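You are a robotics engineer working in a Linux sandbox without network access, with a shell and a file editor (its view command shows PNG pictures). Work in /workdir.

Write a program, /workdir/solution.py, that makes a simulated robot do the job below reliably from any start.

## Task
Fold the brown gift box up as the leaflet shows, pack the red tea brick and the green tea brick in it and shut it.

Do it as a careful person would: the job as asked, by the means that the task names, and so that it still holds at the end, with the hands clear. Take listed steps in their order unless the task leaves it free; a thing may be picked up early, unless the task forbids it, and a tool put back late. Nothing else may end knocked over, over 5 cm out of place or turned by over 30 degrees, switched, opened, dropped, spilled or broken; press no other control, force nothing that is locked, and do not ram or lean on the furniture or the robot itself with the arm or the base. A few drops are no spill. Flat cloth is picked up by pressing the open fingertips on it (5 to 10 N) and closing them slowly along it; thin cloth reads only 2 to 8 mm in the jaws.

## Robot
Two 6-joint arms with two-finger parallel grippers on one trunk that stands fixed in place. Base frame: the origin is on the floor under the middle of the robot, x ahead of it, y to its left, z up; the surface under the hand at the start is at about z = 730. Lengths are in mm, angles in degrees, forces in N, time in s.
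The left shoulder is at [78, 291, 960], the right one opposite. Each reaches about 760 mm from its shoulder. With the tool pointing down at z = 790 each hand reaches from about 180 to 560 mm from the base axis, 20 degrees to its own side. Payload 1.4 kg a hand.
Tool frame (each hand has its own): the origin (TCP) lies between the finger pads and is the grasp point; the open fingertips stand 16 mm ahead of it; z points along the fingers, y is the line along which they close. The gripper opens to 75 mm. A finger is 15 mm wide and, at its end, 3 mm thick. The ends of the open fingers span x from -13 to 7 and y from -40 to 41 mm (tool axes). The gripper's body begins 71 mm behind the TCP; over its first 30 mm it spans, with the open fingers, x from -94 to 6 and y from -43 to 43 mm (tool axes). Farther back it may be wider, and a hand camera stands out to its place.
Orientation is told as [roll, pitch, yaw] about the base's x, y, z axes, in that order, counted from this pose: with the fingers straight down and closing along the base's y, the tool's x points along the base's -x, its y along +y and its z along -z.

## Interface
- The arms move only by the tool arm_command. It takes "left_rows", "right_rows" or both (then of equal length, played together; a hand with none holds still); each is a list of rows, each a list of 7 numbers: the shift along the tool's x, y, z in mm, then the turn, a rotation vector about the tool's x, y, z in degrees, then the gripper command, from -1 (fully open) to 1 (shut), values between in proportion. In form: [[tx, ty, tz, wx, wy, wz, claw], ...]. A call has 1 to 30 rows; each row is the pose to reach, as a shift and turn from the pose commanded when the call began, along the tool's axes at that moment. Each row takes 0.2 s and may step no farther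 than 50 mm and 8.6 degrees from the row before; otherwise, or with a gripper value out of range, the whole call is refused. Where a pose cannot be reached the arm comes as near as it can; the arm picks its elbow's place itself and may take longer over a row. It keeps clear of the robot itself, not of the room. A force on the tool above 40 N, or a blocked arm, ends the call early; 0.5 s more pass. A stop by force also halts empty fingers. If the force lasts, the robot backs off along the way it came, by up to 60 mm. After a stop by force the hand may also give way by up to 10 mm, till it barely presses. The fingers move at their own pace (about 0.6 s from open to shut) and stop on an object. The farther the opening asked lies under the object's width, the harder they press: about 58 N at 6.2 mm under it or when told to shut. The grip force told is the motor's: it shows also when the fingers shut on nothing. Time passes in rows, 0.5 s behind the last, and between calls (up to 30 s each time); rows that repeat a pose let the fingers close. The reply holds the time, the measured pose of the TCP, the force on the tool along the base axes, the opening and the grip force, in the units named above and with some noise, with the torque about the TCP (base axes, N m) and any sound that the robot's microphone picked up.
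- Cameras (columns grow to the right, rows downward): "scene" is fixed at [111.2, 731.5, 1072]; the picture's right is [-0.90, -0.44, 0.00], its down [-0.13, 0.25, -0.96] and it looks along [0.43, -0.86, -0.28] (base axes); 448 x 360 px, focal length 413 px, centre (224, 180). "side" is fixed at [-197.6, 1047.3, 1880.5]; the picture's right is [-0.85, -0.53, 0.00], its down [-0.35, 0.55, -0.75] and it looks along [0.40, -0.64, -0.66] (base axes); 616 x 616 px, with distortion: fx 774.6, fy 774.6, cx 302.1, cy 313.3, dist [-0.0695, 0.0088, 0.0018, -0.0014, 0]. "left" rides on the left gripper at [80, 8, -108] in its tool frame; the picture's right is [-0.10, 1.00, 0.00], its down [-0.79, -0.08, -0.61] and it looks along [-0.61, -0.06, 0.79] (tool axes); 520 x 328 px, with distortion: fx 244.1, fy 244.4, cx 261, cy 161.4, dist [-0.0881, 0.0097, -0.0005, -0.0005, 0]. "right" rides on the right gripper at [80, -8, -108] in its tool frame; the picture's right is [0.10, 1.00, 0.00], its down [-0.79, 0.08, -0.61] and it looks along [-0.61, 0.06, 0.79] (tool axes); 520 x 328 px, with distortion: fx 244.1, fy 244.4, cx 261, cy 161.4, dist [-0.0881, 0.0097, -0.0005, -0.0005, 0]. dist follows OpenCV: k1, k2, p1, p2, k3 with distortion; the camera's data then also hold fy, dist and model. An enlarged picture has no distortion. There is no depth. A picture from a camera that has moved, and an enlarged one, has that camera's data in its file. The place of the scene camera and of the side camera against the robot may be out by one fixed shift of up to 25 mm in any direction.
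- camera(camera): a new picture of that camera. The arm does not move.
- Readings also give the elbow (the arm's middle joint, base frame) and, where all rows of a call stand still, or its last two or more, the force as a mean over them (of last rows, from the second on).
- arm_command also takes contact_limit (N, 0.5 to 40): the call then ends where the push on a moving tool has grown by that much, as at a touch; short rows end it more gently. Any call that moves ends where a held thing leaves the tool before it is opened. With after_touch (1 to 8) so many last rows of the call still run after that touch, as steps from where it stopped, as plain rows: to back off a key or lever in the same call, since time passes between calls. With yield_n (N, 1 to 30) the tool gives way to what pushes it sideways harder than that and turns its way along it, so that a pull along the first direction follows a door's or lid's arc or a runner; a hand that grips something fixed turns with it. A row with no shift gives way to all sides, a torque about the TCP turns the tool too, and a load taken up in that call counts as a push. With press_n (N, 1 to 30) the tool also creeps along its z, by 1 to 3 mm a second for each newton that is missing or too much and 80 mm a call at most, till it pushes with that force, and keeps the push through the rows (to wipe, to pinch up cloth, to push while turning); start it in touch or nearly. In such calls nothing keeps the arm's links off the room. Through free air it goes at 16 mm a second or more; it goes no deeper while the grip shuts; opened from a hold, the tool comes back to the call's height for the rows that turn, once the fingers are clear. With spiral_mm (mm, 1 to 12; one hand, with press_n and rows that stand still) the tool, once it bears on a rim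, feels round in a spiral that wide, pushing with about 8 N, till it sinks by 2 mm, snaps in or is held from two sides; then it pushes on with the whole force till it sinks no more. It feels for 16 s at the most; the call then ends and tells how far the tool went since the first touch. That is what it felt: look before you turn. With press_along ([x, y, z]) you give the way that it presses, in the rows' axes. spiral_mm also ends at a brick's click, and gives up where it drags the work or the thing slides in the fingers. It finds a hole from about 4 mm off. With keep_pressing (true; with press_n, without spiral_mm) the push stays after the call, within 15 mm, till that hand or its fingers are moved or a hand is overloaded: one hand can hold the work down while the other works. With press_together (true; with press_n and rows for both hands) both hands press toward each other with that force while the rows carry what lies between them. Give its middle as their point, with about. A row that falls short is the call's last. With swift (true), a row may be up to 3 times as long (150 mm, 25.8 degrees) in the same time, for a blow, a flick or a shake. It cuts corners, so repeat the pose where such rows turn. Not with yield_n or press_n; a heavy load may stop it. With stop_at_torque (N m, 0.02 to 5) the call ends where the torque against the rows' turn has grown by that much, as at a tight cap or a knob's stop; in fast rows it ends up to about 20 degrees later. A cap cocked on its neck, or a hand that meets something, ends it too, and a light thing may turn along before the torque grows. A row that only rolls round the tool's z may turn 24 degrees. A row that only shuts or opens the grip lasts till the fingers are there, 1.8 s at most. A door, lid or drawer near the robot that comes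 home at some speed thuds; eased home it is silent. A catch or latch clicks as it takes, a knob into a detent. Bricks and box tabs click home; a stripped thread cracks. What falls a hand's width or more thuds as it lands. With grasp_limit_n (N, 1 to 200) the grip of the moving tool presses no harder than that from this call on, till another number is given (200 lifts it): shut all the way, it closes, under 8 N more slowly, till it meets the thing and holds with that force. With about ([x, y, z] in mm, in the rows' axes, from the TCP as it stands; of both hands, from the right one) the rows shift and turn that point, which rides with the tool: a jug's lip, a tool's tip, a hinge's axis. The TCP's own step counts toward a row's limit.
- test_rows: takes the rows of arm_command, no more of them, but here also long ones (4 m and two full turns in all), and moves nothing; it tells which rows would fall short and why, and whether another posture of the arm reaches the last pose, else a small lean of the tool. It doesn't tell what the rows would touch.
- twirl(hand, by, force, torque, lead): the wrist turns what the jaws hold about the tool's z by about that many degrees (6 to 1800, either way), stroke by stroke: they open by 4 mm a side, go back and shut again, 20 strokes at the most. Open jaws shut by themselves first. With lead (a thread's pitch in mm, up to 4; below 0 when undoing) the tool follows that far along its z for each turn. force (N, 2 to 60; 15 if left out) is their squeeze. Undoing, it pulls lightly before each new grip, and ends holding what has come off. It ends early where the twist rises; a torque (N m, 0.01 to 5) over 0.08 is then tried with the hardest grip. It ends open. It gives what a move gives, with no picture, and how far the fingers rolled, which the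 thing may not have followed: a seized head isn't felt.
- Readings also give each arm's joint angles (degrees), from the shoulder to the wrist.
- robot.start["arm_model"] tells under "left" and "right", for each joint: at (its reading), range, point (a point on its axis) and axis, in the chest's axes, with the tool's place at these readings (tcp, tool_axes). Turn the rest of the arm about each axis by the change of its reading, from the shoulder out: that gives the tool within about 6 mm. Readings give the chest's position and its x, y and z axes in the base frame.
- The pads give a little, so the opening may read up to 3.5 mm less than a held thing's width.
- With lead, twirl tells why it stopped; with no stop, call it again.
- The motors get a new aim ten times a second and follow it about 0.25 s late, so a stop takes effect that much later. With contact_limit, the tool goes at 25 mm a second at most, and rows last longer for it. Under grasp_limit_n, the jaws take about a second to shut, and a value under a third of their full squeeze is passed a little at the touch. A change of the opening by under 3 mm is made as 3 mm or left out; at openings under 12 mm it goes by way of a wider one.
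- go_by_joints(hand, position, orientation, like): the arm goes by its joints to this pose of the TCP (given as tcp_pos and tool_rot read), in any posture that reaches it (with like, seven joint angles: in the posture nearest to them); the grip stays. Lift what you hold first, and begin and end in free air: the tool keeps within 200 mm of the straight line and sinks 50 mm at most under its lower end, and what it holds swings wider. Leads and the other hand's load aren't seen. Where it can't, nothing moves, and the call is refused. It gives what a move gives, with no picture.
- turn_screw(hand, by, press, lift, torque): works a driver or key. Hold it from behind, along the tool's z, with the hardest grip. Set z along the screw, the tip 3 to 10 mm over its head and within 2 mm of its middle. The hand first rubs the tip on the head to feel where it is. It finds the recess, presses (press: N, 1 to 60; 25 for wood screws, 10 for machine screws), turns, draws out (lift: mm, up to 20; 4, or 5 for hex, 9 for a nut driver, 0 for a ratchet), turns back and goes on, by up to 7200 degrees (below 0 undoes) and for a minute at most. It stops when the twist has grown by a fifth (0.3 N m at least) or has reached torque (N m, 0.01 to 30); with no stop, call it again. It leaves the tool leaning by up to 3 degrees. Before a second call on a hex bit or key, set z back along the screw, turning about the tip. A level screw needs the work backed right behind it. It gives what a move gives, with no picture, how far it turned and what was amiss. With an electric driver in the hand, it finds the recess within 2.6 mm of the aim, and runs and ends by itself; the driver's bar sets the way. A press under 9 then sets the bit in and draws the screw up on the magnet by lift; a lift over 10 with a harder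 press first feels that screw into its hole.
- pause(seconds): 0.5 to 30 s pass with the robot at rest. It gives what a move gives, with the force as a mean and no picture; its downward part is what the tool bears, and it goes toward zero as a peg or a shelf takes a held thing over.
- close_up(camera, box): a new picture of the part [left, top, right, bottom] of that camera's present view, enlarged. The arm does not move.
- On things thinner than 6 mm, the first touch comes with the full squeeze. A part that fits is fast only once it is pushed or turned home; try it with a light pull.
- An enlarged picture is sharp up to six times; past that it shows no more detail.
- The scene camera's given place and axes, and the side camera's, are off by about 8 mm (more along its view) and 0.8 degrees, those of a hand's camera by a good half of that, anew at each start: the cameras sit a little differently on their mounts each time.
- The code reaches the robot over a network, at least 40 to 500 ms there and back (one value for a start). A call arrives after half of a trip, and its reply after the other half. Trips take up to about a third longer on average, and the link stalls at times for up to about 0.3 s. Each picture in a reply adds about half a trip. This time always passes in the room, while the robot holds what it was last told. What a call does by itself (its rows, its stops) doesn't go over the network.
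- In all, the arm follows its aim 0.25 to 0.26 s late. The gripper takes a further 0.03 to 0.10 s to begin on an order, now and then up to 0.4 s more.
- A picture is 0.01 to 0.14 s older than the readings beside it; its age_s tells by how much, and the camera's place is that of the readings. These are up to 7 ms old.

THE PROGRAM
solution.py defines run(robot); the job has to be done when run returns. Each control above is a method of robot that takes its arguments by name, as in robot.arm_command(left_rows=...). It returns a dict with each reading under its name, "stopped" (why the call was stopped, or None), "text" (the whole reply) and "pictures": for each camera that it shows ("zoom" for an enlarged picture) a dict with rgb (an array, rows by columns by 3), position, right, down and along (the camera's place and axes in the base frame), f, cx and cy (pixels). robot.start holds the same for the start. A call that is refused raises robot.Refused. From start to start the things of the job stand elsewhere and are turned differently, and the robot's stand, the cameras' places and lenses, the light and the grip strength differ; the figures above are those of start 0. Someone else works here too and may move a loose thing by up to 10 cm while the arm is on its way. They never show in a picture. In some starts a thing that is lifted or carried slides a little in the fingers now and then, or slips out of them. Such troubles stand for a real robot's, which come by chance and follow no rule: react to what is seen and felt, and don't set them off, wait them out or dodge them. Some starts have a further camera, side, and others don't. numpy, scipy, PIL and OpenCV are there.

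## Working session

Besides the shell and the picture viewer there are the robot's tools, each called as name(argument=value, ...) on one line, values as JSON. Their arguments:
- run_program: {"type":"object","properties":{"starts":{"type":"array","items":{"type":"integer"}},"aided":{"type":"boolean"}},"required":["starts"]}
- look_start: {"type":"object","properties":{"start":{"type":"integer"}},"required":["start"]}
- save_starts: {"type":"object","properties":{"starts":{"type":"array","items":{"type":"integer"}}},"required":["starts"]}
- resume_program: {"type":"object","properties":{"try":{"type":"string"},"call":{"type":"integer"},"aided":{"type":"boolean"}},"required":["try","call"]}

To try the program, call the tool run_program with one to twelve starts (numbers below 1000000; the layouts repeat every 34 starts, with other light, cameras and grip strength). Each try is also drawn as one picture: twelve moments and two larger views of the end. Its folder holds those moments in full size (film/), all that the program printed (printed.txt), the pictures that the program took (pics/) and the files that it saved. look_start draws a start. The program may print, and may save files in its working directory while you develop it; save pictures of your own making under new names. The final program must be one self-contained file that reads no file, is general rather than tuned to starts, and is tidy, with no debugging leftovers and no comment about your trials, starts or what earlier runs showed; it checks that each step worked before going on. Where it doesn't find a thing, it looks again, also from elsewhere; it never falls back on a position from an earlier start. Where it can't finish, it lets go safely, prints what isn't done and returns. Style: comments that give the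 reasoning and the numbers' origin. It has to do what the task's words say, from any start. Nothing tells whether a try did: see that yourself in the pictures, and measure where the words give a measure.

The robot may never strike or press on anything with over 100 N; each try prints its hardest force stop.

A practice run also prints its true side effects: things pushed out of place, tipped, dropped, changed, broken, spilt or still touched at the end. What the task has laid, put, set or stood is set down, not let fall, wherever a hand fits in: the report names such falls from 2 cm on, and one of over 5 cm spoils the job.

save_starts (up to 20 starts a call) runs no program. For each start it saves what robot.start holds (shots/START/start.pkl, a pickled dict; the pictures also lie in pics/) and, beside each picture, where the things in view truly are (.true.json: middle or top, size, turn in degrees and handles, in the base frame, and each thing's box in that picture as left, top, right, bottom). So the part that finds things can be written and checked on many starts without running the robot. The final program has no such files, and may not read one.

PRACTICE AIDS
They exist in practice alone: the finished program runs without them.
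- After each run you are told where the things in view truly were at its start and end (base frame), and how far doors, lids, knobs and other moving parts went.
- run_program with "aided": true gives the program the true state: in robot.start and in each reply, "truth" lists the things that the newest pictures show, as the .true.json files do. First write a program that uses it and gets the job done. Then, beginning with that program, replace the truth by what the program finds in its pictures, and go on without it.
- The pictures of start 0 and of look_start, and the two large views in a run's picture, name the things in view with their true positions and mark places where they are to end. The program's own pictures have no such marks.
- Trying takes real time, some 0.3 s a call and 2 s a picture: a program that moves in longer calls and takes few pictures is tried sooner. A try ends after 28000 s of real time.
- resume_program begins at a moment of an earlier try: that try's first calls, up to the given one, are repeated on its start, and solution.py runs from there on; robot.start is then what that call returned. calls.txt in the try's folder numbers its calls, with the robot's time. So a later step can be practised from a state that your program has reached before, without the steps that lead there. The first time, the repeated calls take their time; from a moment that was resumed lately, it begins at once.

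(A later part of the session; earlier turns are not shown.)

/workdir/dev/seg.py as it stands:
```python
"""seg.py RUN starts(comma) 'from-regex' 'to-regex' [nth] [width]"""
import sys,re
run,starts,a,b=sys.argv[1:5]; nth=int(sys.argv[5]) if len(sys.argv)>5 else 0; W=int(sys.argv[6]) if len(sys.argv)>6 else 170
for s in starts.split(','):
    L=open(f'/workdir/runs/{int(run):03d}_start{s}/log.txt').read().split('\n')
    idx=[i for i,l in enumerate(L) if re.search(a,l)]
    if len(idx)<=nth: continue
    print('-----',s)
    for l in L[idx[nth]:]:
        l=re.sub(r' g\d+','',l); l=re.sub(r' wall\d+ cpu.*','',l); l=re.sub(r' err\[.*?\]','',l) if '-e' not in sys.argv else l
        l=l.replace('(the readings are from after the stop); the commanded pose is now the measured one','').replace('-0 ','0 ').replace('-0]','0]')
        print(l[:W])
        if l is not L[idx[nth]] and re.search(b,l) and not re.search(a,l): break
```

```bash
cd /workdir; cat src/c_see.py
```

```text
# ---------------------------------------------------------------- pictures
TABLE = 730.0
BRICK = vec(85, 48, 22)
# Corners of one finger (y counted outward from its pad) and of the gripper's body, tool frame.
FINGER = np.array([(6.5, 0, 16), (6.5, 3, 16), (-6, 0, 16), (-6, 3, 16), (6.5, 7, -11), (6.5, 27, -55),
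                   (6.5, 27, -72), (6.5, 0, -72), (-45, 0, -33), (-80, 0, -60), (-40, 27, -72)], float)
BODY = np.array([(x, y, z) for x in (6, -98) for y in (-43, 43) for z in (-62, -80)], float)


def blur(image, sigma):
    return cv2.GaussianBlur(image.astype('f4'), (0, 0), sigma)


def sample(image, uv):
    return map_coordinates(image, np.moveaxis(uv[..., ::-1], -1, 0), order=1, mode='nearest')


def grown(mask, px):
    return cv2.dilate(mask.astype('u1'), cv2.getStructuringElement(cv2.MORPH_ELLIPSE, (2 * px + 1,) * 2)) > 0


class Picture:
    """An undistorted picture; `place` is the camera's pose, `pivot` the point its error turns about."""

    def __init__(self, data, viewer):
        self.viewer, rgb = viewer, data['rgb']
        self.f, self.centre = data['f'], vec(data['cx'], data['cy']) - 0.5
        if data.get('dist') is not None:
            K = np.array([[self.f, 0, self.centre[0]], [0, data.get('fy', self.f), self.centre[1]], [0, 0, 1]])
            self.f *= 0.93  # a little wider, to keep what the barrel distortion draws in
            flat = np.array([[self.f, 0, self.centre[0]], [0, self.f, self.centre[1]], [0, 0, 1]])
            maps = cv2.initUndistortRectifyMap(K, vec(*data['dist']), None, flat, rgb.shape[1::-1], cv2.CV_32FC1)
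            self.hidden = cv2.remap(np.ones(rgb.shape[:2], 'u1'), *maps, cv2.INTER_NEAREST) == 0
            rgb = cv2.remap(rgb, *maps, cv2.INTER_CUBIC, borderMode=cv2.BORDER_REPLICATE)
        else:
            self.hidden = np.zeros(rgb.shape[:2], bool)
        self.rgb = rgb
        axes = Rotation.from_matrix(np.c_[data['right'], data['down'], data['along']]).as_matrix()
        self.place = pose(axes, data['position'])
        self.pivot = self.place[:3, 3]
        # Ratios of the colour channels do not change in a shadow.
        logs = np.log(blur(rgb, 0.8) + 6)
        self.light = logs.mean(2)
        self.warm, self.ruddy = logs[..., 0] - logs[..., 2], logs[..., 0] - logs[..., 1]

    def project(self, camera, P):
        local = carry(inv(camera), P)
        return self.centre + self.f * local[..., :2] / np.maximum(local[..., 2:], 1e-3), local[..., 2]

    def rays(self, camera, uv):
        return np.concatenate([(uv - self.centre) / self.f, np.ones(uv.shape[:-1] + (1,))], -1) @ camera[:3, :3].T

    def on_level(self, camera, uv, z):
        rays = self.rays(camera, uv)
        return camera[:3, 3] + rays * (z - camera[2, 3]) / np.minimum(rays[..., 2:], -1e-3)

    def grid(self, step):
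        rows, columns = self.hidden.shape
        return np.stack(np.meshgrid(np.arange(2, columns - 2, step), np.arange(2, rows - 2, step)), -1).reshape(-1, 2)

    def shows(self, uv, depth):
        rows, columns = self.hidden.shape
        inside = (uv > 2).all(-1) & (uv < (columns - 3, rows - 3)).all(-1) & (depth > 20)
        cell = np.clip(uv, 0, (columns - 1, rows - 1)).round().astype(int)
        return inside & ~self.hidden[cell[..., 1], cell[..., 0]]

    def hide_fingers(self, tool, width):
        mask = np.zeros(self.hidden.shape, 'u1')
        for part in [(FINGER + Y * width / 2) * vec(1, s, 1) for s in (1, -1)] + [BODY]:
            uv = self.project(self.place, carry(tool, part))[0]
            cv2.fillConvexPoly(mask, cv2.convexHull(np.clip(uv, -3e4, 3e4).astype('i4')), 1)
        self.hidden |= grown(mask, int(self.f / 50))

    def hide_balls(self, camera, centres):
        mask = np.zeros(self.hidden.shape, 'u1')
        ring = np.array([(cos(a), sin(a)) for a in range(0, 360, 30)])
        for centre, radius in zip(centres, RADII):
            sight = unit(centre - camera[:3, 3])
            first = unit(np.cross(sight, camera[:3, 1]))
            uv, depth = self.project(camera, centre + (radius + 4) * ring @ [first, np.cross(sight, first)])
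            if depth.min() > 10:
                cv2.fillConvexPoly(mask, cv2.convexHull(np.clip(uv, -3e4, 3e4).astype('i4')), 1)
        self.hidden |= mask > 0

    def table_tint(self):
        """The grey table's colour ratios, which tell this camera's colour cast."""
        uv = self.grid(3)
        spot = self.on_level(self.place, uv, TABLE)
        uv = uv[(abs(spot[:, 0] - 470) < 170) & (abs(spot[:, 1]) < 500) & self.shows(uv, np.full(len(uv), 99))]
        warm, ruddy = self.warm[uv[:, 1], uv[:, 0]], self.ruddy[uv[:, 1], uv[:, 0]]
        grey = abs(warm - np.percentile(warm, 20)) < 0.15
        return np.median(warm[grey]), np.median(ruddy[grey])

    def sort_colours(self, tint):
        """Against the table, card is 0.5 warmer, the red brick 1 ruddier and the green one 0.6 less so."""
        warm, ruddy = self.warm - tint[0], self.ruddy - tint[1]
        self.bricks = {}
        for name, mask in (('red', ruddy > 0.5), ('green', (ruddy < -0.25) & (ruddy < warm - 0.1))):
            mask = cv2.morphologyEx((mask & (self.light > 2.7)).astype('u1'), cv2.MORPH_OPEN, np.ones((2, 2)))
            count, labels = cv2.connectedComponents(grown(mask, 3).astype('u1'))
            blobs = [np.argwhere((labels == i) & (mask > 0))[:, ::-1].astype('i4') for i in range(1, count)]
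            self.bricks[name] = [cv2.convexHull(b)[:, 0] for b in sorted(blobs, key=len)[::-1][:4] if len(b) > 20]
        self.unseen = self.hidden.astype('u1')
        for hull in self.bricks['red'] + self.bricks['green']:
            cv2.fillConvexPoly(self.unseen, hull, 1)
        self.unseen = grown(self.unseen, 3)
        self.card = blur(np.clip((warm - 0.25) / 0.25, -1, 1), 0.7)  # 1 on card, -1 off it

    def outline(self):
        """Points on the card's outline, to a part of a pixel, and their outward normals."""
        on = self.card > 0
        uv = np.argwhere(on & grown(~on, 1) & ~self.unseen)[:, ::-1].astype(float)
        smooth = blur(self.card, 1.2)
        normal = -unit(np.stack([sample(g, uv) for g in np.gradient(smooth)[::-1]], -1))
        inner, outer = sample(self.card, uv), sample(self.card, uv + 1.5 * normal)
        uv = uv + normal * np.clip(1.5 * inner / np.maximum(inner - outer, 1e-3), 0, 1.5)[:, None]
        clear = sample(smooth, uv - 3 * normal) - sample(smooth, uv + 3 * normal) > 1
        return uv[clear], normal[clear]


def fit_fingertips(picture, tool, width):
    """Where the tool truly is in its camera's frame, from the open fingertips' edges; and a score."""
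    corners = np.array([(6.5, 7, -11), (6.5, 2.7, 14.6), (6.2, 1.9, 15.8), (6.2, 0, 15.6), (-6, 0, 15.6),
                        (-20, 0, 0.6)]) + Y * width / 2
    edges = [(a + (b - a) * (i + 0.5) / n, unit(b - a))
             for a, b, n in zip(corners, corners[1:], (14, 2, 6, 6, 8)) for i in range(n)]
    slopes = np.gradient(blur(picture.light + picture.warm, 0.6))[::-1]
    told, eye = inv(picture.place) @ tool, np.eye(4)
    fingers, seen, scores = [], [], []
    for mirror in (vec(1, 1, 1), vec(1, -1, 1)):
        P, along = np.moveaxis(np.array(edges) * mirror, 1, 0)
        uv, ahead, inside = (picture.project(eye, carry(told, p))[0]
                             for p in (P, P + along, vec(0, width / 2 + 0.3, 3) * mirror))
        normal = unit((ahead - uv)[:, ::-1] * (1, -1))
        normal *= np.sign(((uv - inside) * normal).sum(1))[:, None]
        best = np.zeros(2)
        for reach, step in ((picture.f * 0.09, 1.5), (2, 0.1)):
            shifts = np.stack(np.meshgrid(*[np.arange(-reach, reach, step)] * 2), -1).reshape(-1, 2) + best
            rise = sum(sample(slope, uv + shifts[:, None]) * normal[:, i] for i, slope in enumerate(slopes))
            score = (np.sign(rise) * np.sqrt(abs(rise))).mean(1)
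            best = shifts[score.argmax()]
        fingers.append(P)
        seen.append(uv.mean(0) + best)
        scores.append(score.max())
    middle = carry(told, np.mean(fingers, (0, 1)))

    def moved(x):
        return shifted(about(middle, rot(Z, x[3])) @ told, x[:3])

    fit = least_squares(lambda x: (picture.project(eye, carry(moved(x), fingers))[0].mean(1) - seen).ravel(),
                        np.zeros(4))
    return moved(fit.x), min(scores)


def fit_brick(picture, camera, hull, floor):
    """Pose of a brick that lies flat at height `floor` and whose outline is `hull`; and the misfit in mm."""
    ways = np.array([(cos(a), sin(a)) for a in range(0, 360, 10)])
    reach = hull @ ways.T
    # Where something hides the brick, the hull only tells how far it reaches at the least.
    whole = picture.shows(hull[reach.argmax(0)] + 4 * ways, np.full(len(ways), 99))
    corners = np.array(list(itertools.product((-0.48, 0.48), (-0.47, 0.47), (0.05, 0.95)))) * BRICK  # rounded
    guess = picture.on_level(camera, (hull.min(0) + hull.max(0)) / 2, floor + BRICK[2] / 2)
    scale = picture.project(camera, guess)[1] / picture.f

    def misfit(x):
        uv = picture.project(camera, carry(planar(*x, floor), corners))[0]
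        over = ((uv @ ways.T).max(0) - reach.max(0)) * scale
        return np.where(whole, over, np.minimum(over, 0.05 * over))

    fit = min((least_squares(misfit, (*guess[:2], turn), loss='soft_l1', max_nfev=25) for turn in (0, 60, 120)),
              key=lambda f: f.cost)
    return planar(*fit.x, floor), np.sqrt(np.mean(fit.fun ** 2)) + 6 * max(0, 0.75 - whole.mean())


# ---------------------------------------------------------------- following the box
def _blank_samples():
    """A map of the blank's panels in half-millimetre cells, and points along each panel's rim."""
    cells = np.full((520, 880), -1, 'i1')
    rims = []
    for index, (_, _, _, outline) in enumerate(PANELS.values()):
        corners = np.array(outline, float)
        cv2.fillPoly(cells, [((corners + (170, 130)) * 2).round().astype('i4')], index)
        after = np.roll(corners, -1, 0)
        sense = np.sign((corners[:, 0] * after[:, 1] - corners[:, 1] * after[:, 0]).sum())
        for a, b in zip(corners, after):
            count, along = int(np.linalg.norm(b - a) / 4), unit(b - a)
            rims += [(*(a + (b - a) * (i + 0.5) / count), 0, *(sense * along[::-1] * (1, -1)), 0, index)
                     for i in range(count if count > 1 else 0)]
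    rims = np.array(rims)
    return cells, rims[:, :3], rims[:, 3:6], rims[:, 6].astype(int)


CELLS, RIM, RIM_OUT, RIM_PANEL = _blank_samples()
NAMES = list(PANELS)


def carried_by(hinge, name):
    return name is not None and (name == hinge or carried_by(hinge, PANELS[name][0]))


CARRIES = np.array([[carried_by(hinge, name) for hinge in HINGES] for name in NAMES])


def cast(frames, origin, rays):
    """For each ray, the multiple of its length at which it first meets one of the panels."""
    nearest = np.full(len(rays), np.inf)
    for name, frame in frames.items():
        start, way = carry(inv(frame), origin), rays @ frame[:3, :3]
        for face in (0, CARD):
            t = (face - start[2]) / np.where(abs(way[:, 2]) < 1e-9, 1e-9, way[:, 2])
            cell = np.clip((start[:2] + t[:, None] * way[:, :2] + (170, 130)) * 2 + 0.5, 0, (879, 519)).astype(int)
            hit = (CELLS[cell[:, 1], cell[:, 0]] == NAMES.index(name)) & (t > 0)
            nearest = np.where(hit, np.minimum(nearest, t), nearest)
    return nearest


class Tracker:
    """A Kalman filter over the box's place, its creases' angles and the pose error of each viewer.

    A hand truly lies millimetres and degrees from its reading, so a picture tells only where the
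    box is against that hand. The filter shares each surprise out between box and hand.
    """
    BOX = slice(0, 3)
    VIEWER = {'left': slice(3, 9), 'right': slice(9, 15), 'scene': slice(15, 21)}
    LOST = 0.35  # a picture that meets less of the model's outline shows something else
    CREASE = {name: 21 + i for i, name in enumerate(HINGES)}

    def __init__(self):
        self.x = np.zeros(21 + len(HINGES))
        spread = [50, 50, 20] + ([8] * 3 + [3] * 3) * 2 + [15] * 3 + [1] * 3 + [0.3] * len(HINGES)
        self.P = np.diag(np.square(spread))

    def box(self):
        return planar(*self.x[self.BOX], TABLE)

    def angles(self):
        return {name: self.x[i] for name, i in self.CREASE.items()}

    def angle(self, name):
        return self.x[self.CREASE[name]]

    def frames(self, **changed):
        return {name: self.box() @ M for name, M in panel_frames({**self.angles(), **changed}).items()}

    def error(self, viewer):
        e = self.x[self.VIEWER[viewer]]
        return from_rotvec(np.radians(e[3:])), e[:3]

    def camera(self, picture):
        R, d = self.error(picture.viewer)
        return shifted(about(picture.pivot, R) @ picture.place, d)

    def loosen(self, part, mm, deg):
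        index = np.arange(len(self.x))[part]
        self.P[index, index] += np.square([mm, mm, deg] if part == self.BOX else [mm] * 3 + [deg] * 3)

    def put(self, place):
        self.x[self.BOX], self.P[self.BOX], self.P[:, self.BOX] = place, 0, 0
        self.loosen(self.BOX, 15, 5)

    def expect(self, name, angle, spread):
        i = self.CREASE[name]
        self.P[i], self.P[:, i] = 0, 0
        self.x[i], self.P[i, i] = angle, spread ** 2

    def rim(self):
        """Points along each panel's rim in the base frame, with the ways out of the panel and off its inner face."""
        own = np.array(list(self.frames().values()))[RIM_PANEL]
        return (np.einsum('nij,nj->ni', own[:, :3, :3], RIM) + own[:, :3, 3],
                np.einsum('nij,nj->ni', own[:, :3, :3], RIM_OUT), own[:, :3, 2])

    def _edges(self, picture):
        """The model's rim points that should show against the background, with their Jacobian."""
        camera, frames = self.camera(picture), self.frames()
        eye, (P, out, up) = camera[:3, 3], self.rim()
        from_above, from_outside = ((eye - P) * up).sum(1) > 0, ((eye - P) * out).sum(1) > 0
        P = P + CARD * up * (from_above != from_outside)[:, None]  # the cut's edge that makes the outline
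        across = unit(np.cross(P - eye, np.cross(up, out)))
        across *= np.sign((across * (out + up * np.where(from_above != from_outside, 1, -1)[:, None])).sum(1))[:, None]
        uv, depth = picture.project(camera, P)
        keep = picture.shows(uv, depth)
        for px in (2, 6):
            keep[keep] = np.isinf(cast(frames, eye, (P + across * (depth * px / picture.f)[:, None] - eye)[keep]))
        P, uv, depth, across = P[keep], uv[keep], depth[keep], across[keep]
        normal = unit((across @ camera[:3, :3])[:, :2])
        pull = np.c_[normal, -((uv - picture.centre) * normal).sum(1) / picture.f] @ camera[:3, :3].T
        pull *= (picture.f / depth)[:, None]  # pixels along the normal for each mm that the point moves

        def turning(point):
            return np.radians(np.cross(P - point, pull))

        J = np.zeros((len(P), len(self.x)))
        J[:, self.BOX] = np.c_[pull[:, :2], turning(self.box()[:3, 3])[:, 2]]
        J[:, self.VIEWER[picture.viewer]] = -np.c_[pull, turning(picture.pivot)]
        for i, name in enumerate(HINGES):
            parent, point, axis, _ = PANELS[name]
            swing = turning(carry(frames[parent], (*point, CARD / 2))) @ frames[parent][:3, :3] @ axis
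            J[:, self.CREASE[name]] = swing * CARRIES[RIM_PANEL[keep], i]
        return uv, normal, J

    def fit(self, picture):
        """Draws the model's outline onto the picture's. Returns the share of it that was met."""
        seen, seen_normal = picture.outline()
        if len(seen) < 30:
            return 0.0
        tree = cKDTree(np.c_[seen, 25 * seen_normal])
        prior, known = self.x.copy(), inv(self.P)
        for share in 0.7 ** np.arange(11):
            uv, normal, J = self._edges(picture)
            if len(uv) < 10:
                self.x = prior
                return 0.0
            near = tree.query(np.c_[uv, 25 * normal])[1]
            miss = ((seen[near] - uv) * normal).sum(1)
            allowed = 1.2 + share * np.sqrt((J @ self.P * J).sum(1))
            weight = (1 + ((seen[near] - uv) ** 2).sum(1) / (1.5 * allowed) ** 2) ** -2
            weight *= (seen_normal[near] * normal).sum(1) > 0.8
            # Neighbouring points err alike, so each counts as if it were 2 pixels uncertain.
            gained = J.T * weight / (2 + 0.3 * (allowed - 1.2)) ** 2
            total = known + gained @ J
            self.x = self.x + np.linalg.solve(total, gained @ miss - known @ (self.x - prior))
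        self.P = inv(total)
        return float((weight > 0.25).mean())

    def cover(self, picture, shape=()):
        """Cells of the picture where the model lies on card, less those where it does not."""
        camera, uv = self.camera(picture), picture.grid(4)
        uv = uv[~picture.unseen[uv[:, 1], uv[:, 0]]]
        uv = uv[np.isfinite(cast(self.frames(**dict(shape)), camera[:3, 3], picture.rays(camera, uv)))]
        return float(picture.card[uv[:, 1], uv[:, 0]].sum())

    def follow(self, picture, shapes=()):
        """Fits the picture, and takes one of the other shapes, or another place, if that covers it better."""
        def attempt(shape, place=None):
            self.x, self.P = start[0].copy(), start[1].copy()
            for name, angle in shape.items():
                self.expect(name, angle, 5)
            if place is not None:
                self.put(place)
            met = self.fit(picture)
            return self.cover(picture), met, self.x, self.P, shape

        start = self.x, self.P
        best = attempt({})
        if shapes:
            covers = [self.cover(picture, shape) for shape in shapes]
            if max(covers) > best[0] + 5:
                other = attempt(shapes[np.argmax(covers)])
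                best = other if other[0] > best[0] + 8 else best
        places = [start[0][self.BOX]]
        if best[1] < 0.8:  # a good view meets four fifths of the outline
            self.x, self.P = best[2:4]
            places.append(self.search([picture], start[0][2] + np.arange(-40, 41, 8))[0])
        for place in places:
            other = attempt(best[4], place)
            best = other if other[0] > best[0] + 0.015 * abs(best[0]) and other[1] > best[1] + 0.05 else best
        self.x, self.P = best[2:4] if best[1] > self.LOST else start
        return best[1]

    def rim_shows(self, picture, ear, angle):
        """How well (0 to 1) the picture has edges where the ear's rim would be, and at how many points it can tell."""
        camera, frames = self.camera(picture), self.frames(**{ear: angle})
        frame, eye = frames.pop(ear), camera[:3, 3]
        free = (RIM_PANEL == NAMES.index(ear)) & (abs(RIM[:, :2]) > (66, 86)).all(1)
        P = carry(frame, RIM[free] + CARD / 2 * Z)
        uv, depth = picture.project(camera, P)
        seen = picture.shows(uv, depth) & (cast(frames, eye, P - eye) > 0.98)
        along = picture.project(camera, P + np.cross(Z, RIM_OUT[free]) @ frame[:3, :3].T)[0] - uv
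        across = sample(picture.light, uv[:, None] + np.arange(-4, 5)[:, None] * unit(along[:, ::-1] * (1, -1))[:, None])
        steps = abs(across[:, 2:] - across[:, :-2]).max(1)
        return np.minimum(4 * steps, 1)[seen].sum() / max(seen.sum(), 10), seen.sum()

    def check_ears(self, picture):
        """A folded ear stands before other card, so it is told by its edges rather than by the outline."""
        for side, (end, hidden_from) in itertools.product(HANDS, (('front', 60), ('back', 35))):
            ear = f'{side} {end} ear'
            if self.angle(side + ' side') < 75 or self.angle(end + ' wall') > hidden_from:
                continue
            choices = np.arange(-18, 100, 3.0)
            shows, points = np.array([self.rim_shows(picture, ear, angle) for angle in choices]).T
            near = abs(choices - self.angle(ear)) < 8
            if points[near].min() >= 12 and shows[near].max() < 0.6 and shows.max() > 0.8:
                self.expect(ear, choices[shows.argmax()], 4)

    def search(self, pictures, headings):
        """Box poses (x, y, heading), best first, at which the model covers most card seen from above."""
        cell, half = 6.0, 46
        xs, ys = np.arange(120, 820, cell), np.arange(-500, 500, cell)
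        floor = np.stack(np.meshgrid(xs, ys, [TABLE + CARD], indexing='ij'), -1)[:, :, 0]
        patch = np.stack(np.meshgrid(*[np.arange(-half, half + 1) * cell] * 2, [CARD], indexing='ij'), -1).reshape(-1, 3)
        views = []
        for picture in pictures:
            camera = self.camera(picture)
            uv, depth = picture.project(camera, floor)
            views.append((camera[:3, 3], sample(picture.card * ~picture.unseen, uv) * picture.shows(uv, depth)))
        here, found = vec(*self.x[:2], TABLE), []
        for turn in headings:
            frames = {n: planar(*here[:2], turn, TABLE) @ M for n, M in panel_frames(self.angles()).items()}
            score = 0
            for eye, view in views:
                shadow = np.isfinite(cast(frames, eye, here + patch - eye)).reshape(2 * half + 1, -1)
                score = score + cv2.filter2D(view.astype('f4'), -1, shadow.astype('f4'), borderType=cv2.BORDER_CONSTANT)
            i, j = np.unravel_index(score.argmax(), score.shape)
            found.append((-score[i, j], xs[i], ys[j], turn))
        return [vec(*f[1:]) for f in sorted(found)]

    def find(self, pictures, headings):
        """Finds the box anew. Its two ends look alike, so the best few unlike headings are all fitted."""
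        before, tried = (self.x.copy(), self.P.copy()), []
        for guess in self.search(pictures, headings):
            if len(tried) < 3 and all(abs(wrap(guess[2] - other[1][2])) > 15 for other in tried):
                self.x, self.P = before[0].copy(), before[1].copy()
                self.put(guess)
                tried.append((np.mean([self.fit(picture) for picture in pictures]), self.x, self.P))
        met, self.x, self.P = max(tried, key=lambda t: t[0])
        return met
```

```bash
cd /workdir; ls runs | tail -14; python3 dev/seg.py 049 36 'WORK red tea' 'END' 1 260 2>&1 | cut -c1-260 | head -70
```

```text
048_start7
048_start9
049_start36
049_start40
049_start42
049_start44
049_start46
049_start48
049_start49
049_start50
049_start51
049_start52
049_start54
049_start55
```

```bash
cd /workdir; cat dev/seg.py | head -30; awk '/mark back wall/{p=1} p' runs/049_start36/log.txt | cut -c1-230 | head -70
```

```text
"""seg.py RUN starts(comma) 'from-regex' 'to-regex' [nth] [width]"""
import sys,re
run,starts,a,b=sys.argv[1:5]; nth=int(sys.argv[5]) if len(sys.argv)>5 else 0; W=int(sys.argv[6]) if len(sys.argv)>6 else 170
for s in starts.split(','):
    L=open(f'/workdir/runs/{int(run):03d}_start{s}/log.txt').read().split('\n')
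    idx=[i for i,l in enumerate(L) if re.search(a,l)]
    if len(idx)<=nth: continue
    print('-----',s)
    for l in L[idx[nth]:]:
        l=re.sub(r' g\d+','',l); l=re.sub(r' wall\d+ cpu.*','',l); l=re.sub(r' err\[.*?\]','',l) if '-e' not in sys.argv else l
        l=l.replace('(the readings are from after the stop); the commanded pose is now the measured one','').replace('-0 ','0 ').replace('-0]','0]')
        print(l[:W])
        if l is not L[idx[nth]] and re.search(b,l) and not re.search(a,l): break
== mark back wall call 473 t1222 wall2230 cpu60 mb140
WORK red tea brick left 13
  pack plan 4.2 ([],)
  brick red [('[410 420]', 22, 5.5)]
  pack plan 4.3 ([],)
  brick red [('[407 423]', 19, 5.1)]
  brick red [('[405 427]', 20, 3.5)]
  pack plan 4.3 ([],)
  brick red [('[408 422]', 21, 5.3)]
  pack plan 4.3 ([],)
  brick red [('[407 422]', 22, 5.2)]
  brick red [('[404 427]', 20, 3.4)]
  pack plan 4.3 ([],)
  brick red [('[408 423]', -158, 5.2)]
  pack plan 4.3 ([],)
  brick red [('[407 422]', -159, 5.2)]
  brick red [('[405 426]', 21, 3.8)]
  pack plan 4.3 ([],)
  brick red [('[408 422]', -159, 5.2)]
  pack plan 4.3 ([],)
  brick red [('[408 422]', 20, 5.1)]
STUCK the red brick cannot be carried
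END c503 t1269 B[340 -85]-58 RBE=86
```

```bash
cd /workdir; awk '/mark back wall/{p=1} p' runs/049_start50/log.txt | cut -c1-230 | head -60
```

```text
== mark back wall call 524 t1350 wall2504 cpu59 mb139
WORK green tea brick right 13
  pack plan 4.3 ([],)
  brick green [('[405 -438]', -19, 1.7)]
brick gripped c530 t1368 r:F[-1 1 1] w47.7 g32 B[341 85]53 LBE=87
  look right c533 met-1.00 box[337.6 136.2 51.3] err[4.1 -39.5 -2.2 -3.0 0.3 0.9] LS=85/91 LFE=83/90 RS=84/90 RFE=83/90 RBE=80/86
  brick trouble the box is not where it was
set down c537 t1392 r:F[-1 2 20] w47.4 g30 B[341 166]51 IW=99 BW=41
AGAIN c537 t1392 r:F[-1 2 20] w47.4 g30 B[341 166]51 green tea brick the box is not where it was
overlook c544 t1402 B[341 166]51 0.68 [345.5 152.0 52.4] FW=88 WT=79 IW=96 BW=42 LID=9 LF=54 LS=85 LFE=83 LBE=83 LLW=94 RS=84 RFE=83 RBE=80 RLW=98
== mark recovered call 544 t1402 wall2581 cpu61 mb139
WORK green tea brick right 10
  pack plan 2.7 ([],)
  brick green [('[412 -428]', -16, 3.0)]
brick gripped c550 t1418 r:F[-0 1 0] w47.7 g31 B[341 166]51
  # 551 ['stopped in row 27 (right hand): the held thing left the tool; the commanded pose is now the measured one']
  brick trouble stopped in row 27 (right hand): the held thing left the tool; the commanded pose is now the measured one
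  lost the brick
  brick green [('[391 -81]', 56, 3.7)]
  pack plan 4.5 ([],)
  brick green [('[389 -90]', 56, 3.4)]
brick gripped c557 t1436 r:F[-0 0 4] w47.7 g32 B[341 166]51
  look right c559 met0.84 box[345.6 152.0 52.4] err[7.9 -24.7 -0.2 -5.2 -3.0 1.4] LS=85/91 LFE=83/90 RS=84/90 RFE=82/90 RBE=80/86
set down c561 t1447 r:F[-3 0 8] w47.7 g32 B[342 167]52
  look right c563 met0.56 box[345.5 151.9 52.4] err[7.1 -26.5 -0.5 -4.7 -2.4 1.0] LS=85/91 LFE=83/90 RS=84/90 RFE=83/90 RBE=80/86
  brick green [('[381 142]', 50, 4.2)]
packed c563 t1449 r:F[-0 -1 -0] w59.5 g0 B[342 167]52
== mark green tea brick call 563 t1449 wall2640 cpu63 mb139
move left 21 [350 120] -75
  look left c566 met0.78 box[345.6 151.9 52.4] err[2.5 -11.6 1.9 3.2 3.3 0.0] LS=85/91 LFE=83/90 RS=84/90 RFE=83/90 RBE=81/86
gripped c568 t1465 l:F[1 -1 2] w2.2 g56 B[342 167]52 LS=88
  look left c572 met0.82 box[354.5 112.5 -73.8] err[2.4 -11.4 7.6 3.5 2.7 -0.0] LFE=83/90 RS=84/90 RFE=83/90 RBE=82/86
moved c572 t1478 l:F[-1 1 -2] w30.1 g0 B[358 137]-75 BW=40
== mark moved call 572 t1478 wall2690 cpu65 mb139
WORK red tea brick left 13
  pack plan 5.2 ([],)
  brick red [('[406 418]', 21, 4.2)]
brick gripped c577 t1490 l:F[-0 -1 3] w47.7 g33 B[358 137]-75
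  look left c580 met0.84 box[354.5 112.4 -73.7] err[-2.2 -9.9 2.4 4.4 2.1 1.4] LFE=83/90 RS=84/90 RFE=83/90 RBE=81/86
set down c582 t1503 l:F[0 -0 1] w47.7 g33 B[358 137]-75
  look left c584 met0.74 box[354.5 112.3 -73.6] err[-2.3 -10.5 2.6 4.3 2.5 1.4] LFE=83/90 RS=84/90 RFE=83/90 RBE=81/86
  brick red [('[387 124]', 108, 3.9)]
packed c584 t1506 l:F[0 -0 -2] w59.8 g0 B[358 137]-75
== mark red tea brick call 584 t1506 wall2733 cpu66 mb139
WORK lid right 15
  look left c587 met0.80 box[354.4 113.5 -75.0] err[-3.6 -22.0 3.4 2.3 5.0 -0.0] LFE=83/90 RS=84/90 RFE=83/90 RBE=81/86
hold c590 t1520 l:F[-3 1 15] w0.0 g40 B[358 137]-75 IW=96 WT=83 FW=91 LFE=91
  look right c592 met0.81 box[358.2 113.3 -73.9] err[1.3 -28.4 10.7 -4.1 -0.3 1.8] WT=76/84 LFE=83/91 RS=84/90 RFE=83/90 RBE=81/86
leaning c594 t1531 l:F[-2 -0 12] w0.0 g40 r:F[4 -2 2] w0.0 g42 B[358 137]-75 IW=95 WT=84 RBE=90 BW=91 LID=66 [74.0 91.2] [-0.0 38.5]
  look left c597 met0.70 box[358.3 113.4 -73.9] err[-2.2 -22.4 -0.1 2.2 4.9 1.4] WT=76/84 BW=88/79 LID=53/66 LF=54/46 LFE=83/90 LBE=84/88 RS=84/90 RFE=83/90 RBE=81/89
taken c601 t1543 l:F[-8 -3 -5] w20.2 g0 r:F[10 1 15] w0.0 g42 B[359 145]-75 FW=89 LFE=90 BW=89 LBE=89 LID=55 LLW=95 LF=93 [71.7 101.7] [-7.8 74.2]
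  look right c603 met0.69 box[358.1 112.5 -73.7] err[3.2 -28.7 -9.8 -7.5 -3.0 2.5] WT=76/84 BW=87/70 LFE=83/90 RS=84/90 RFE=83/90 RBE=80/88
ridge c607 t1556 l:F[-7 -0 -1] w20.5 g0 r:F[5 -1 10] w0.0 g42 B[360 145]-76 RBE=88 BW=73 LID=64 LLW=94 LF=44 [-14.7 15.0] [11.4 91.8]
ridge c608 t1558 l:F[-6 1 -1] w20.5 g0 r:F[6 -3 17] w0.0 g42 B[360 145]-76 LBE=88 [-14.3 13.8] [11.0 91.5]
ridge c609 t1559 l:F[-5 1 -1] w20.5 g0 r:F[5 -2 18] w0.0 g42 B[360 145]-76 LF=43 [-14.5 13.5] [11.0 91.4]
ridge c610 t1561 l:F[-5 0 -1] w20.5 g0 r:F[4 -0 22] w0.0 g41 B[361 145]-76 LLW=93 [-14.8 12.8] [10.9 91.4]
  look left c611 met0.58 box[359.4 118.0 -75.2] err[-3.5 -24.4 1.9 2.5 5.2 1.8] WT=76/84 BW=87/74 LF=54/43 LFE=83/90 LBE=84/88 RS=84/90 RFE=83/90 RBE=80/88
placed c611 t1561 l:F[-5 0 -1] w20.5 g0 r:F[4 -0 22] w0.0 g41 B[361 145]-76 [-19.8 12.8] [16.3 91.0]
turn156 c612 t1564 l:F[-6 -2 -2] w20.5 g0 r:F[7 -3 20] w0.0 g42 B[361 145]-76 LLW=92 LF=51 [-19.4 12.1] [15.8 85.3]
turn158 c613 t1566 l:F[-6 -1 0] w20.5 g0 r:F[6 -1 22] w0.0 g42 B[362 145]-77 LF=66 [-18.9 12.2] [19.1 77.9]
```

```bash
cd /workdir; ls runs/049_start50 | grep -v seen_ | head -20; cat runs/049_start50/printed.txt | tail -5; grep -c "lost the brick" runs/04[89]_start*/log.txt | grep -v ':0'; for s in 44 46 52 42 48; do echo "-- $s"; awk '/mark back wall/{p=1} /WORK lid /{if(p)exit} p' runs/049_start$s/log.txt | grep -v "^  pack plan" | cut -c1-150 | head -32; done
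```

```text
calls.txt
film
film.png
log.txt
marks.pkl
pics
printed.txt
seen
solution.py
runs/048_start11/log.txt:1
runs/048_start19/log.txt:1
runs/049_start46/log.txt:1
runs/049_start48/log.txt:1
runs/049_start49/log.txt:1
runs/049_start50/log.txt:1
runs/049_start51/log.txt:1
runs/049_start55/log.txt:1
-- 44
== mark back wall call 475 t1173 wall2170 cpu50 mb140
WORK red tea brick left 13
  brick red [('[501 438]', 21, 2.8)]
  brick red [('[497 435]', 21, 2.0)]
brick gripped c483 t1191 l:F[-1 -1 1] w48.2 g35 B[336 -83]-57 RBE=86
  look left c486 met0.82 box[341.2 -78.1 -57.2] err[11.6 12.6 3.5 1.8 -0.0 -3.5] LS=87/91 LFE=79/90 LBE=77/86 RS=85/91
set down c488 t1204 l:F[-4 0 9] w47.9 g33 B[336 -83]-57
  look left c490 met0.75 box[341.2 -78.1 -57.2] err[11.7 12.5 4.4 2.1 -0.6 -3.3] LS=87/91 LFE=79/90 LBE=77/86 RS=85/91 RFE=85/90
  brick red [('[369 -62]', 122, 4.5)]
packed c490 t1206 l:F[-0 0 -1] w59.9 g0 B[336 -83]-57
== mark red tea brick call 490 t1206 wall2216 cpu52 mb140
move right 21 [350 -80] 75
  look right c493 met0.84 box[341.0 -78.1 -56.9] err[6.0 5.2 0.5 -1.5 1.0 2.6] LFE=79/90 LBE=77/86 RS=85/91 RFE=85/90
gripped c495 t1221 r:F[0 -1 0] w2.0 g60 B[335 -84]-56 tilt1 LS=90 LBE=85 BW=41
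  look right c499 met0.69 box[346.0 -83.7 74.6] err[5.8 5.2 7.5 -1.0 1.3 2.2] LFE=79/90 LBE=77/85 RS=85/91 RFE=85/90
moved c499 t1234 r:F[0 -1 -1] w30.0 g0 B[346 -92]75 LS=88
== mark moved call 499 t1234 wall2262 cpu53 mb140
WORK green tea brick right 13
  brick green [('[408 -436]', -20, 3.0)]
brick gripped c504 t1246 r:F[0 1 2] w47.6 g35 B[346 -92]75
  look right c507 met0.77 box[346.2 -83.5 74.8] err[4.8 3.6 5.6 -1.3 -0.4 2.7] LFE=80/90 LBE=77/85 RS=85/91 RFE=85/90
set down c509 t1258 r:F[0 0 -0] w47.6 g36 B[346 -92]75
  look right c511 met0.71 box[346.1 -83.5 74.9] err[4.3 3.7 5.7 -1.4 -0.2 2.8] LFE=80/90 LBE=76/85 RS=85/91
  brick green [('[378 -90]', 75, 3.1)]
packed c511 t1260 r:F[0 -0 -1] w59.6 g0 B[346 -92]75
== mark green tea brick call 511 t1260 wall2302 cpu55 mb140
-- 46
== mark back wall call 482 t1147 wall1992 cpu53 mb141
WORK green tea brick right 13
  brick green [('[408 -441]', -18, 2.9)]
brick gripped c488 t1160 r:F[0 -0 0] w48.3 g31 B[365 -142]61
  look right c491 met0.80 box[365.7 -152.1 62.1] err[-0.1 -15.4 6.7 -1.4 -0.7 0.5] FW=85/89 WT=51/80 IW=46/98 LS=85/89 LFE=82/90 RFE=83/90 RBE=78/86
set down c493 t1173 r:F[-1 -0 8] w47.9 g28 B[365 -142]61
  look right c495 met0.68 box[365.7 -152.1 62.1] err[-0.5 -15.4 7.2 -1.3 -0.6 0.5] FW=85/89 WT=51/80 IW=46/98 LS=85/89 LFE=82/90 RFE=83/90 RBE=78/86
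  brick green [('[396 -165]', 61, 3.5)]
packed c495 t1175 r:F[1 -0 -0] w59.9 g0 B[365 -142]61
== mark green tea brick call 495 t1175 wall2047 cpu54 mb141
move right 21 [360 -80] -75
  look right c497 met0.46 box[365.6 -152.1 62.0] err[-0.5 -15.9 5.0 -1.0 0.4 0.1] FW=85/89 WT=51/80 IW=46/98 LS=85/89 LFE=82/90 RFE=83/90 RBE=79/86
gripped c499 t1182 r:F[1 -0 2] w2.1 g50 B[367 -142]62 LS=88
  look right c503 met0.69 box[358.3 -78.4 -72.2] err[0.3 -16.8 4.4 0.3 0.4 -0.4] FW=85/89 WT=51/80 IW=46/98 LFE=82/90 RFE=83/90 RBE=79/86
moved c503 t1194 r:F[-0 2 -0] w30.0 g0 B[361 -65]-73
== mark moved call 503 t1194 wall2087 cpu56 mb141
WORK red tea brick left 13
  brick red [('[391 435]', 23, 3.0)]
brick gripped c508 t1206 l:F[-0 -1 1] w47.7 g33 B[361 -65]-73
  look left c511 met-1.00 box[302.0 -94.5 -74.1] err[9.7 7.4 -5.1 1.6 2.2 3.6] FW=85/89 WT=51/80 IW=46/98 LFE=82/90 RFE=83/90 RBE=79/86
  brick trouble the box is not where it was
set down c515 t1232 l:F[-0 -1 2] w47.7 g32 B[294 -83]-76
AGAIN c515 t1232 l:F[-0 -1 2] w47.7 g32 B[294 -83]-76 red tea brick the box is not where it was
overlook c522 t1241 B[294 -83]-76 0.76 [301.2 -89.1 -75.7] FW=85 WT=51 IW=46 BW=44 LID=7 LF=56 LS=85 LFE=82 LBE=86 LLW=99 RS=86 RFE=83 RBE=79 RLW=97
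== mark recovered call 522 t1241 wall2156 cpu59 mb141
WORK red tea brick left 11
  brick red [('[393 438]', 19, 2.8)]
brick gripped c528 t1255 l:F[0 -1 1] w47.9 g33 B[294 -83]-76
  # 530 ['stopped in row 9 (left hand): the held thing left the tool; the commanded pose is now the measured one']
  brick trouble stopped in row 9 (left hand): the held thing left the tool; the commanded pose is now the measured one
  lost the brick
  brick red [('[450 -11]', 102, 3.3)]
-- 52
== mark back wall call 476 t1326 wall2304 cpu56 mb139
WORK green tea brick right 13
  brick green [('[408 -440]', -20, 1.7)]
brick gripped c482 t1344 r:F[-1 1 2] w48.0 g31 B[338 76]59 LBE=87
  look right c485 met0.89 box[334.9 86.0 58.4] err[0.5 -3.3 4.0 -3.4 -0.0 1.0] LS=86/90 LFE=85/90 LBE=82/87 RS=86/90 RFE=84/90 RBE=77/87
set down c487 t1358 r:F[-5 0 15] w47.6 g29 B[338 76]59
  look right c489 met0.70 box[334.9 86.0 58.4] err[0.1 -3.4 5.2 -3.7 -0.5 0.9] LS=86/90 LFE=85/90 LBE=82/87 RS=86/90 RFE=84/90 RBE=77/87
  brick green [('[365 72]', 59, 3.4)]
packed c489 t1360 r:F[-1 -0 -0] w59.5 g0 B[338 76]59
== mark green tea brick call 489 t1360 wall2360 cpu57 mb139
move left 21 [350 80] -75
  look left c492 met0.77 box[335.0 86.0 58.3] err[1.0 8.3 11.8 -1.0 -0.6 1.8] LS=86/90 LFE=85/90 LBE=82/87 RS=86/90 RFE=84/90 RBE=77/87
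gripped c494 t1378 l:F[1 1 5] w2.1 g45 B[332 73]59 tilt1 RS=88 BW=38 LID=8
  look left c498 met0.78 box[345.6 88.2 -74.7] err[1.1 5.5 13.9 -2.3 3.3 1.9] BW=44/38 LS=86/90 LFE=85/90 RFE=84/90 RBE=77/87
moved c498 t1391 l:F[1 1 -1] w30.2 g0 B[344 86]-74
== mark moved call 498 t1391 wall2419 cpu59 mb139
WORK red tea brick left 13
  brick red [('[399 429]', 21, 2.8)]
brick gripped c503 t1405 l:F[-0 -3 6] w47.7 g31 B[344 86]-74
  look left c506 met-1.00 box[288.9 12.4 -110.1] err[-10.5 15.1 8.5 -0.2 1.5 -0.8] BW=44/38 LS=86/90 LFE=85/90 RFE=84/90 RBE=77/87
  brick trouble the box is not where it was
set down c510 t1427 l:F[-0 -0 -0] w47.7 g31 B[306 1]-109
AGAIN c510 t1427 l:F[-0 -0 -0] w47.7 g31 B[306 1]-109 red tea brick the box is not where it was
overlook c517 t1438 B[306 1]-109 0.73 [303.4 3.6 -109.6] FW=87 WT=77 IW=96 BW=44 LID=9 LF=56 LS=86 LFE=85 LBE=83 LLW=102 RS=86 RFE=84 RBE=75 RLW=96
== mark recovered call 517 t1438 wall2504 cpu62 mb139
WORK red tea brick left 11
  brick red [('[405 430]', 22, 1.7)]
brick gripped c523 t1456 l:F[0 -1 1] w47.6 g32 B[306 1]-109
  look left c526 met0.79 box[303.4 3.8 -109.6] err[-3.1 7.5 7.1 -2.1 0.1 1.0] BW=44/38 LS=86/90 LFE=85/90 RFE=84/90 RBE=75/87
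set down c528 t1472 l:F[-1 -2 10] w47.6 g33 B[306 1]-109
  look left c530 met0.70 box[303.4 3.8 -109.6] err[-2.9 8.4 7.0 -1.8 0.1 0.9] BW=44/38 LS=86/90 LFE=85/90 RFE=84/90 RBE=75/87
  brick red [('[332 -12]', 72, 4.7)]
-- 42
== mark back wall call 493 t1168 wall2205 cpu57 mb141
WORK green tea brick right 13
  brick green [('[404 -440]', -20, 1.8)]
brick gripped c499 t1184 r:F[-0 0 0] w48.0 g31 B[345 95]58 LBE=86 BW=43
  look right c502 met0.75 box[345.0 93.9 56.2] err[0.5 -13.1 3.2 -3.3 -0.6 -3.2] LS=85/90 LFE=85/90 RFE=84/90 RBE=78/86
set down c504 t1196 r:F[-3 -0 12] w47.8 g29 B[345 95]58
  look right c506 met0.65 box[345.0 93.9 56.2] err[-0.2 -13.3 3.9 -3.8 -1.1 -3.4] LS=85/90 LFE=85/90 RFE=84/90 RBE=78/86
  brick green [('[373 83]', 58, 3.2)]
packed c506 t1198 r:F[0 -0 -1] w59.8 g0 B[345 95]58
== mark green tea brick call 506 t1198 wall2245 cpu58 mb141
move left 21 [350 80] -75
  look left c509 met0.71 box[344.9 94.2 55.7] err[2.0 -0.1 8.5 2.4 1.2 -1.7] LS=85/90 LFE=85/90 RFE=84/90 RBE=78/86
gripped c511 t1214 l:F[0 1 1] w2.2 g52 B[344 96]58 tilt1 RS=88 BW=41 RBE=84
  look left c515 met0.77 box[345.9 81.6 -74.3] err[1.3 -0.2 13.3 2.0 0.2 -1.6] LS=85/90 LFE=84/90 RFE=84/90 RBE=77/84
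moved c515 t1226 l:F[0 0 -1] w30.0 g0 B[351 96]-72 RLW=96
== mark moved call 515 t1226 wall2293 cpu60 mb141
WORK red tea brick left 13
  brick red [('[405 427]', 18, 4.6)]
brick gripped c520 t1237 l:F[-0 -2 15] w47.5 g32 B[351 96]-72
  look left c523 met0.77 box[346.1 81.9 -73.9] err[-3.6 -4.8 9.0 3.0 -0.7 -0.8] LS=85/90 LFE=84/90 RFE=84/90 RBE=77/84
set down c525 t1249 l:F[1 -1 5] w47.5 g32 B[351 96]-72
  look left c527 met0.66 box[346.0 81.8 -74.0] err[-3.5 -4.9 9.2 3.1 -0.2 -1.0] LS=85/90 LFE=84/90 RFE=84/90 RBE=77/84
  brick red [('[383 95]', 107, 4.0)]
packed c527 t1251 l:F[0 -0 -2] w59.5 g0 B[351 96]-72
== mark red tea brick call 527 t1251 wall2337 cpu61 mb141
-- 48
== mark back wall call 553 t1266 wall2281 cpu62 mb140
WORK red tea brick left 13
  brick red [('[398 435]', 22, 1.7)]
brick gripped c559 t1281 l:F[0 -1 2] w47.8 g35 B[345 -79]-57 RBE=86
  look left c562 met0.80 box[335.6 -95.1 -56.0] err[-2.6 3.3 0.1 3.5 2.7 2.5] LS=86/90 LFE=83/90 LBE=77/86 RS=84/90 RFE=80/90 RBE=80/86
set down c564 t1294 l:F[-1 0 19] w47.6 g33 B[345 -79]-57
  look left c566 met0.72 box[335.6 -95.1 -56.0] err[-2.7 3.7 1.0 3.7 2.2 2.7] LS=86/90 LFE=83/90 LBE=77/86 RS=84/90 RFE=80/90 RBE=80/86
  brick red [('[361 -78]', 126, 3.7)]
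packed c566 t1296 l:F[-0 0 -2] w59.4 g0 B[345 -79]-57
== mark red tea brick call 566 t1296 wall2331 cpu64 mb140
move right 21 [350 -80] 75
  look right c569 met0.73 box[335.7 -95.4 -55.6] err[-8.2 -13.8 6.4 -1.8 -0.2 2.4] LS=86/90 LFE=83/90 LBE=77/86 RS=84/90 RFE=80/90 RBE=80/86
gripped c571 t1310 r:F[-0 -1 1] w2.0 g59 B[343 -82]-55 tilt1 LS=88 BW=41 LBE=84
  look right c575 met0.77 box[346.4 -83.5 74.3] err[-8.3 -14.4 11.2 -1.6 0.8 1.8] LFE=83/90 LBE=77/84 RS=84/90 RFE=80/90 RBE=80/86
moved c575 t1322 r:F[1 -2 -1] w29.9 g0 B[362 -75]74 BW=40
== mark moved call 575 t1322 wall2384 cpu66 mb140
WORK green tea brick right 13
  brick green [('[399 -441]', 161, 4.0)]
brick gripped c580 t1333 r:F[0 1 6] w47.6 g36 B[362 -75]74
  look right c583 met0.75 box[346.6 -83.3 74.4] err[-10.6 -14.7 7.2 -2.2 -0.9 2.0] LFE=83/90 LBE=76/84 RS=84/90 RFE=81/90 RBE=80/86
set down c585 t1344 r:F[-1 1 1] w47.6 g35 B[362 -75]74
  look right c587 met0.54 box[346.6 -83.4 74.3] err[-10.9 -14.0 7.1 -2.1 -0.4 1.8] LFE=83/90 LBE=76/84 RS=84/90 RFE=81/90 RBE=80/86
  brick green [('[379 -93]', 74, 3.4)]
packed c587 t1346 r:F[-1 0 -1] w59.7 g0 B[362 -75]74
== mark green tea brick call 587 t1346 wall2428 cpu67 mb140
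```

```bash
cd /workdir; cut -c1-200 runs/049_start49/log.txt | head -70
```

```text
cal left 0.48 [-3.0 -0.9 5.8]
cal right 0.48 [-2.5 5.2 -1.1]
overlook c7 t6 B[494 40]21 0.82 [497.4 26.2 20.6]
  brick red [('[499 315]', -32, 13.8), ('[513 291]', -17, 6.4), ('[519 297]', 160, 10.3)]
  brick green [('[556 -140]', 123, 18.3), ('[560 -140]', 129, 10.5)]
found c7 t6 B[494 40]21 330 771
WORK room where the red brick lay left 15
  brick red [('[509 304]', 161, 1.4)]
brick gripped c13 t22 l:F[1 -1 3] w47.5 g34 B[494 40]21
set down c16 t31 l:F[-1 -0 5] w47.5 g34 B[494 40]21
== mark room where the red brick lay call 17 t33 wall42 cpu4 mb124
WORK room where the green brick lay right 15
  brick green [('[555 -144]', -51, 2.2)]
brick gripped c22 t44 r:F[-2 2 20] w0.0 g5 B[494 40]21
  lost the brick
  brick green [('[571 -154]', 129, 2.7)]
  # 25 ["right hand out of reach, approached as far as the arm can: row 1 (row 1: the arm can't take that pose from this posture; short by 6.0 mm and 1.0 degrees)"]
AGAIN c25 t48 r:F[1 0 -0] w75.1 g0 B[494 40]21 room where the green brick lay as the arm can: row 1 (row 1: the arm can't take that pose from this posture; short by 6.0
  # 27 ['right hand out of reach, approached as far as the arm can: row 5 (row 5: joint 4 at its end (1 is at the shoulder); short by 10.0 mm and 0.0 degrees)']
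overlook c32 t56 B[494 40]21 0.78 [497.1 26.7 21.0]
== mark recovered call 32 t56 wall69 cpu6 mb124
WORK room where the green brick lay right 15
  brick green [('[566 -142]', -29, 11.7), ('[563 -156]', 123, 18.5)]
  brick green [('[607 -113]', 128, 7.6), ('[566 -160]', 124, 18.6)]
  brick green [('[566 -154]', 126, 6.9), ('[566 -160]', 124, 18.6)]
  brick green [('[607 -139]', 41, 7.8), ('[565 -158]', 123, 18.6)]
  brick green [('[568 -156]', 127, 15.0), ('[566 -159]', 123, 18.5)]
  brick green [('[576 -139]', -41, 8.0), ('[298 -255]', 53, 24.2), ('[305 -46]', 46, 26.4), ('[565 -159]', 124, 18.5)]
  brick green [('[545 -154]', -49, 3.6)]
  # 55 ['stopped in row 8 (right hand): the force on the tool passed its limit at 42 N (the readings are from after the stop); the commanded pose is now the measured one']
AGAIN c55 t83 r:F[-3 -0 -0] w75.1 g0 B[494 40]21 room where the green brick lay stopped in row 8 (right hand): the force on the tool passed its limit at 42 N (the reading
overlook c62 t92 B[494 40]21 0.82 [497.9 27.0 21.5]
== mark recovered call 62 t92 wall112 cpu9 mb126
WORK room where the green brick lay right 15
  brick green [('[577 -155]', 128, 2.8)]
  # 67 ["right hand out of reach, approached as far as the arm can: row 1 (row 1: the arm can't take that pose from this posture; short by 6.0 mm and 0.0 degrees)"]
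AGAIN c67 t103 r:F[-1 1 1] w75.1 g0 B[494 40]21 room where the green brick lay as the arm can: row 1 (row 1: the arm can't take that pose from this posture; short by 6.0
  # 69 ["right hand out of reach, approached as far as the arm can: row 4 (row 4: the arm can't take that pose from this posture; short by 10.0 mm and 0.0 degrees)"]
overlook c74 t111 B[494 40]21 0.77 [497.8 28.2 21.2]
== mark recovered call 74 t111 wall131 cpu10 mb126
WORK room where the green brick lay right 15
  brick green [('[576 -136]', 142, 12.3), ('[568 -155]', 123, 18.5)]
  brick green [('[612 -110]', 127, 7.8), ('[568 -159]', 122, 18.7)]
  brick green [('[570 -151]', -54, 14.1), ('[568 -158]', 123, 18.6)]
  brick green [('[605 -136]', 48, 7.7), ('[582 -108]', 44, 9.1), ('[567 -154]', 123, 18.4)]
  brick green [('[572 -153]', -51, 12.3), ('[568 -158]', 123, 18.6)]
  brick green [('[300 -258]', 73, 21.7), ('[303 -48]', 48, 24.8), ('[575 -136]', -38, 12.8), ('[568 -154]', 123, 18.4)]
  brick green [('[561 -152]', 128, 3.5)]
  brick green [('[576 -153]', 128, 3.2)]
brick gripped c100 t145 r:F[-2 0 1] w47.5 g37 B[494 40]21
set down c103 t154 r:F[-0 -0 3] w47.5 g36 B[494 40]21
== mark room where the green brick lay call 104 t156 wall184 cpu11 mb126
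WORK right side right 7
  look right c107 met0.81 box[497.8 28.1 21.1] err[-1.5 -8.3 3.8 -2.1 -4.6 3.4]
touch -7 [-4.2 0.4 -0.0] [-0.2 -0.0 1.1] [1 -1 4]
level c116 t173 r:F[-1 -0 23] w45.5 g4 B[494 39]22 -3
rolled c117 t181 r:F[-1 -2 20] w38.3 g8 B[494 39]22 RS=28 [0.2 -1.8]
level c119 t186 r:F[0 -4 24] w45.0 g0 B[494 39]22 RS=8 -3
rolled c120 t197 r:F[2 -2 18] w33.8 g12 B[494 38]22 RS=50 [-4.4 -1.5]
pinched c122 t200 r:F[3 0 -0] w57.4 g0 B[492 39]22 RS=23 2
  look right c124 met0.76 box[496.4 29.9 21.6] err[-0.7 -9.7 -0.7 -2.9 -5.6 2.9]
touch -4 [-4.1 1.1 -0.0] [0.1 0.7 3.0] [-2 -2 4]
under c135 t218 r:F[1 -1 -0] w22.3 g0 B[491 44]21 RS=21 [-30.2 6.7] [-28.1 8.7] [-2.8 0.8 -1.0]
bit c136 t220 r:F[-1 -1 4] w2.5 g42 B[484 53]23 RS=45
swung c138 t228 r:F[-1 -0 1] w2.2 g41 B[495 54]22 tilt2 LS=1 LBE=2 BW=2 RS=118
bitten c139 t233 r:F[1 -0 -2] w30.1 g0 B[493 37]20 BW=-0 RS=66
  look right c141 met0.84 box[499.0 23.1 20.1] err[-1.5 -7.4 3.6 -2.1 -4.8 3.3]
touch -7 [-3.2 -0.9 -0.0] [0.2 -0.3 0.1] [-1 -1 3]
over c153 t254 r:F[-1 -2 19] w29.0 g4 B[493 36]20 RFE=-9 RS=139 RBE=-9 in50 w29 [44.7 -4.1]
held c154 t265 r:F[-1 -2 19] w29.0 g3 B[493 36]20
```

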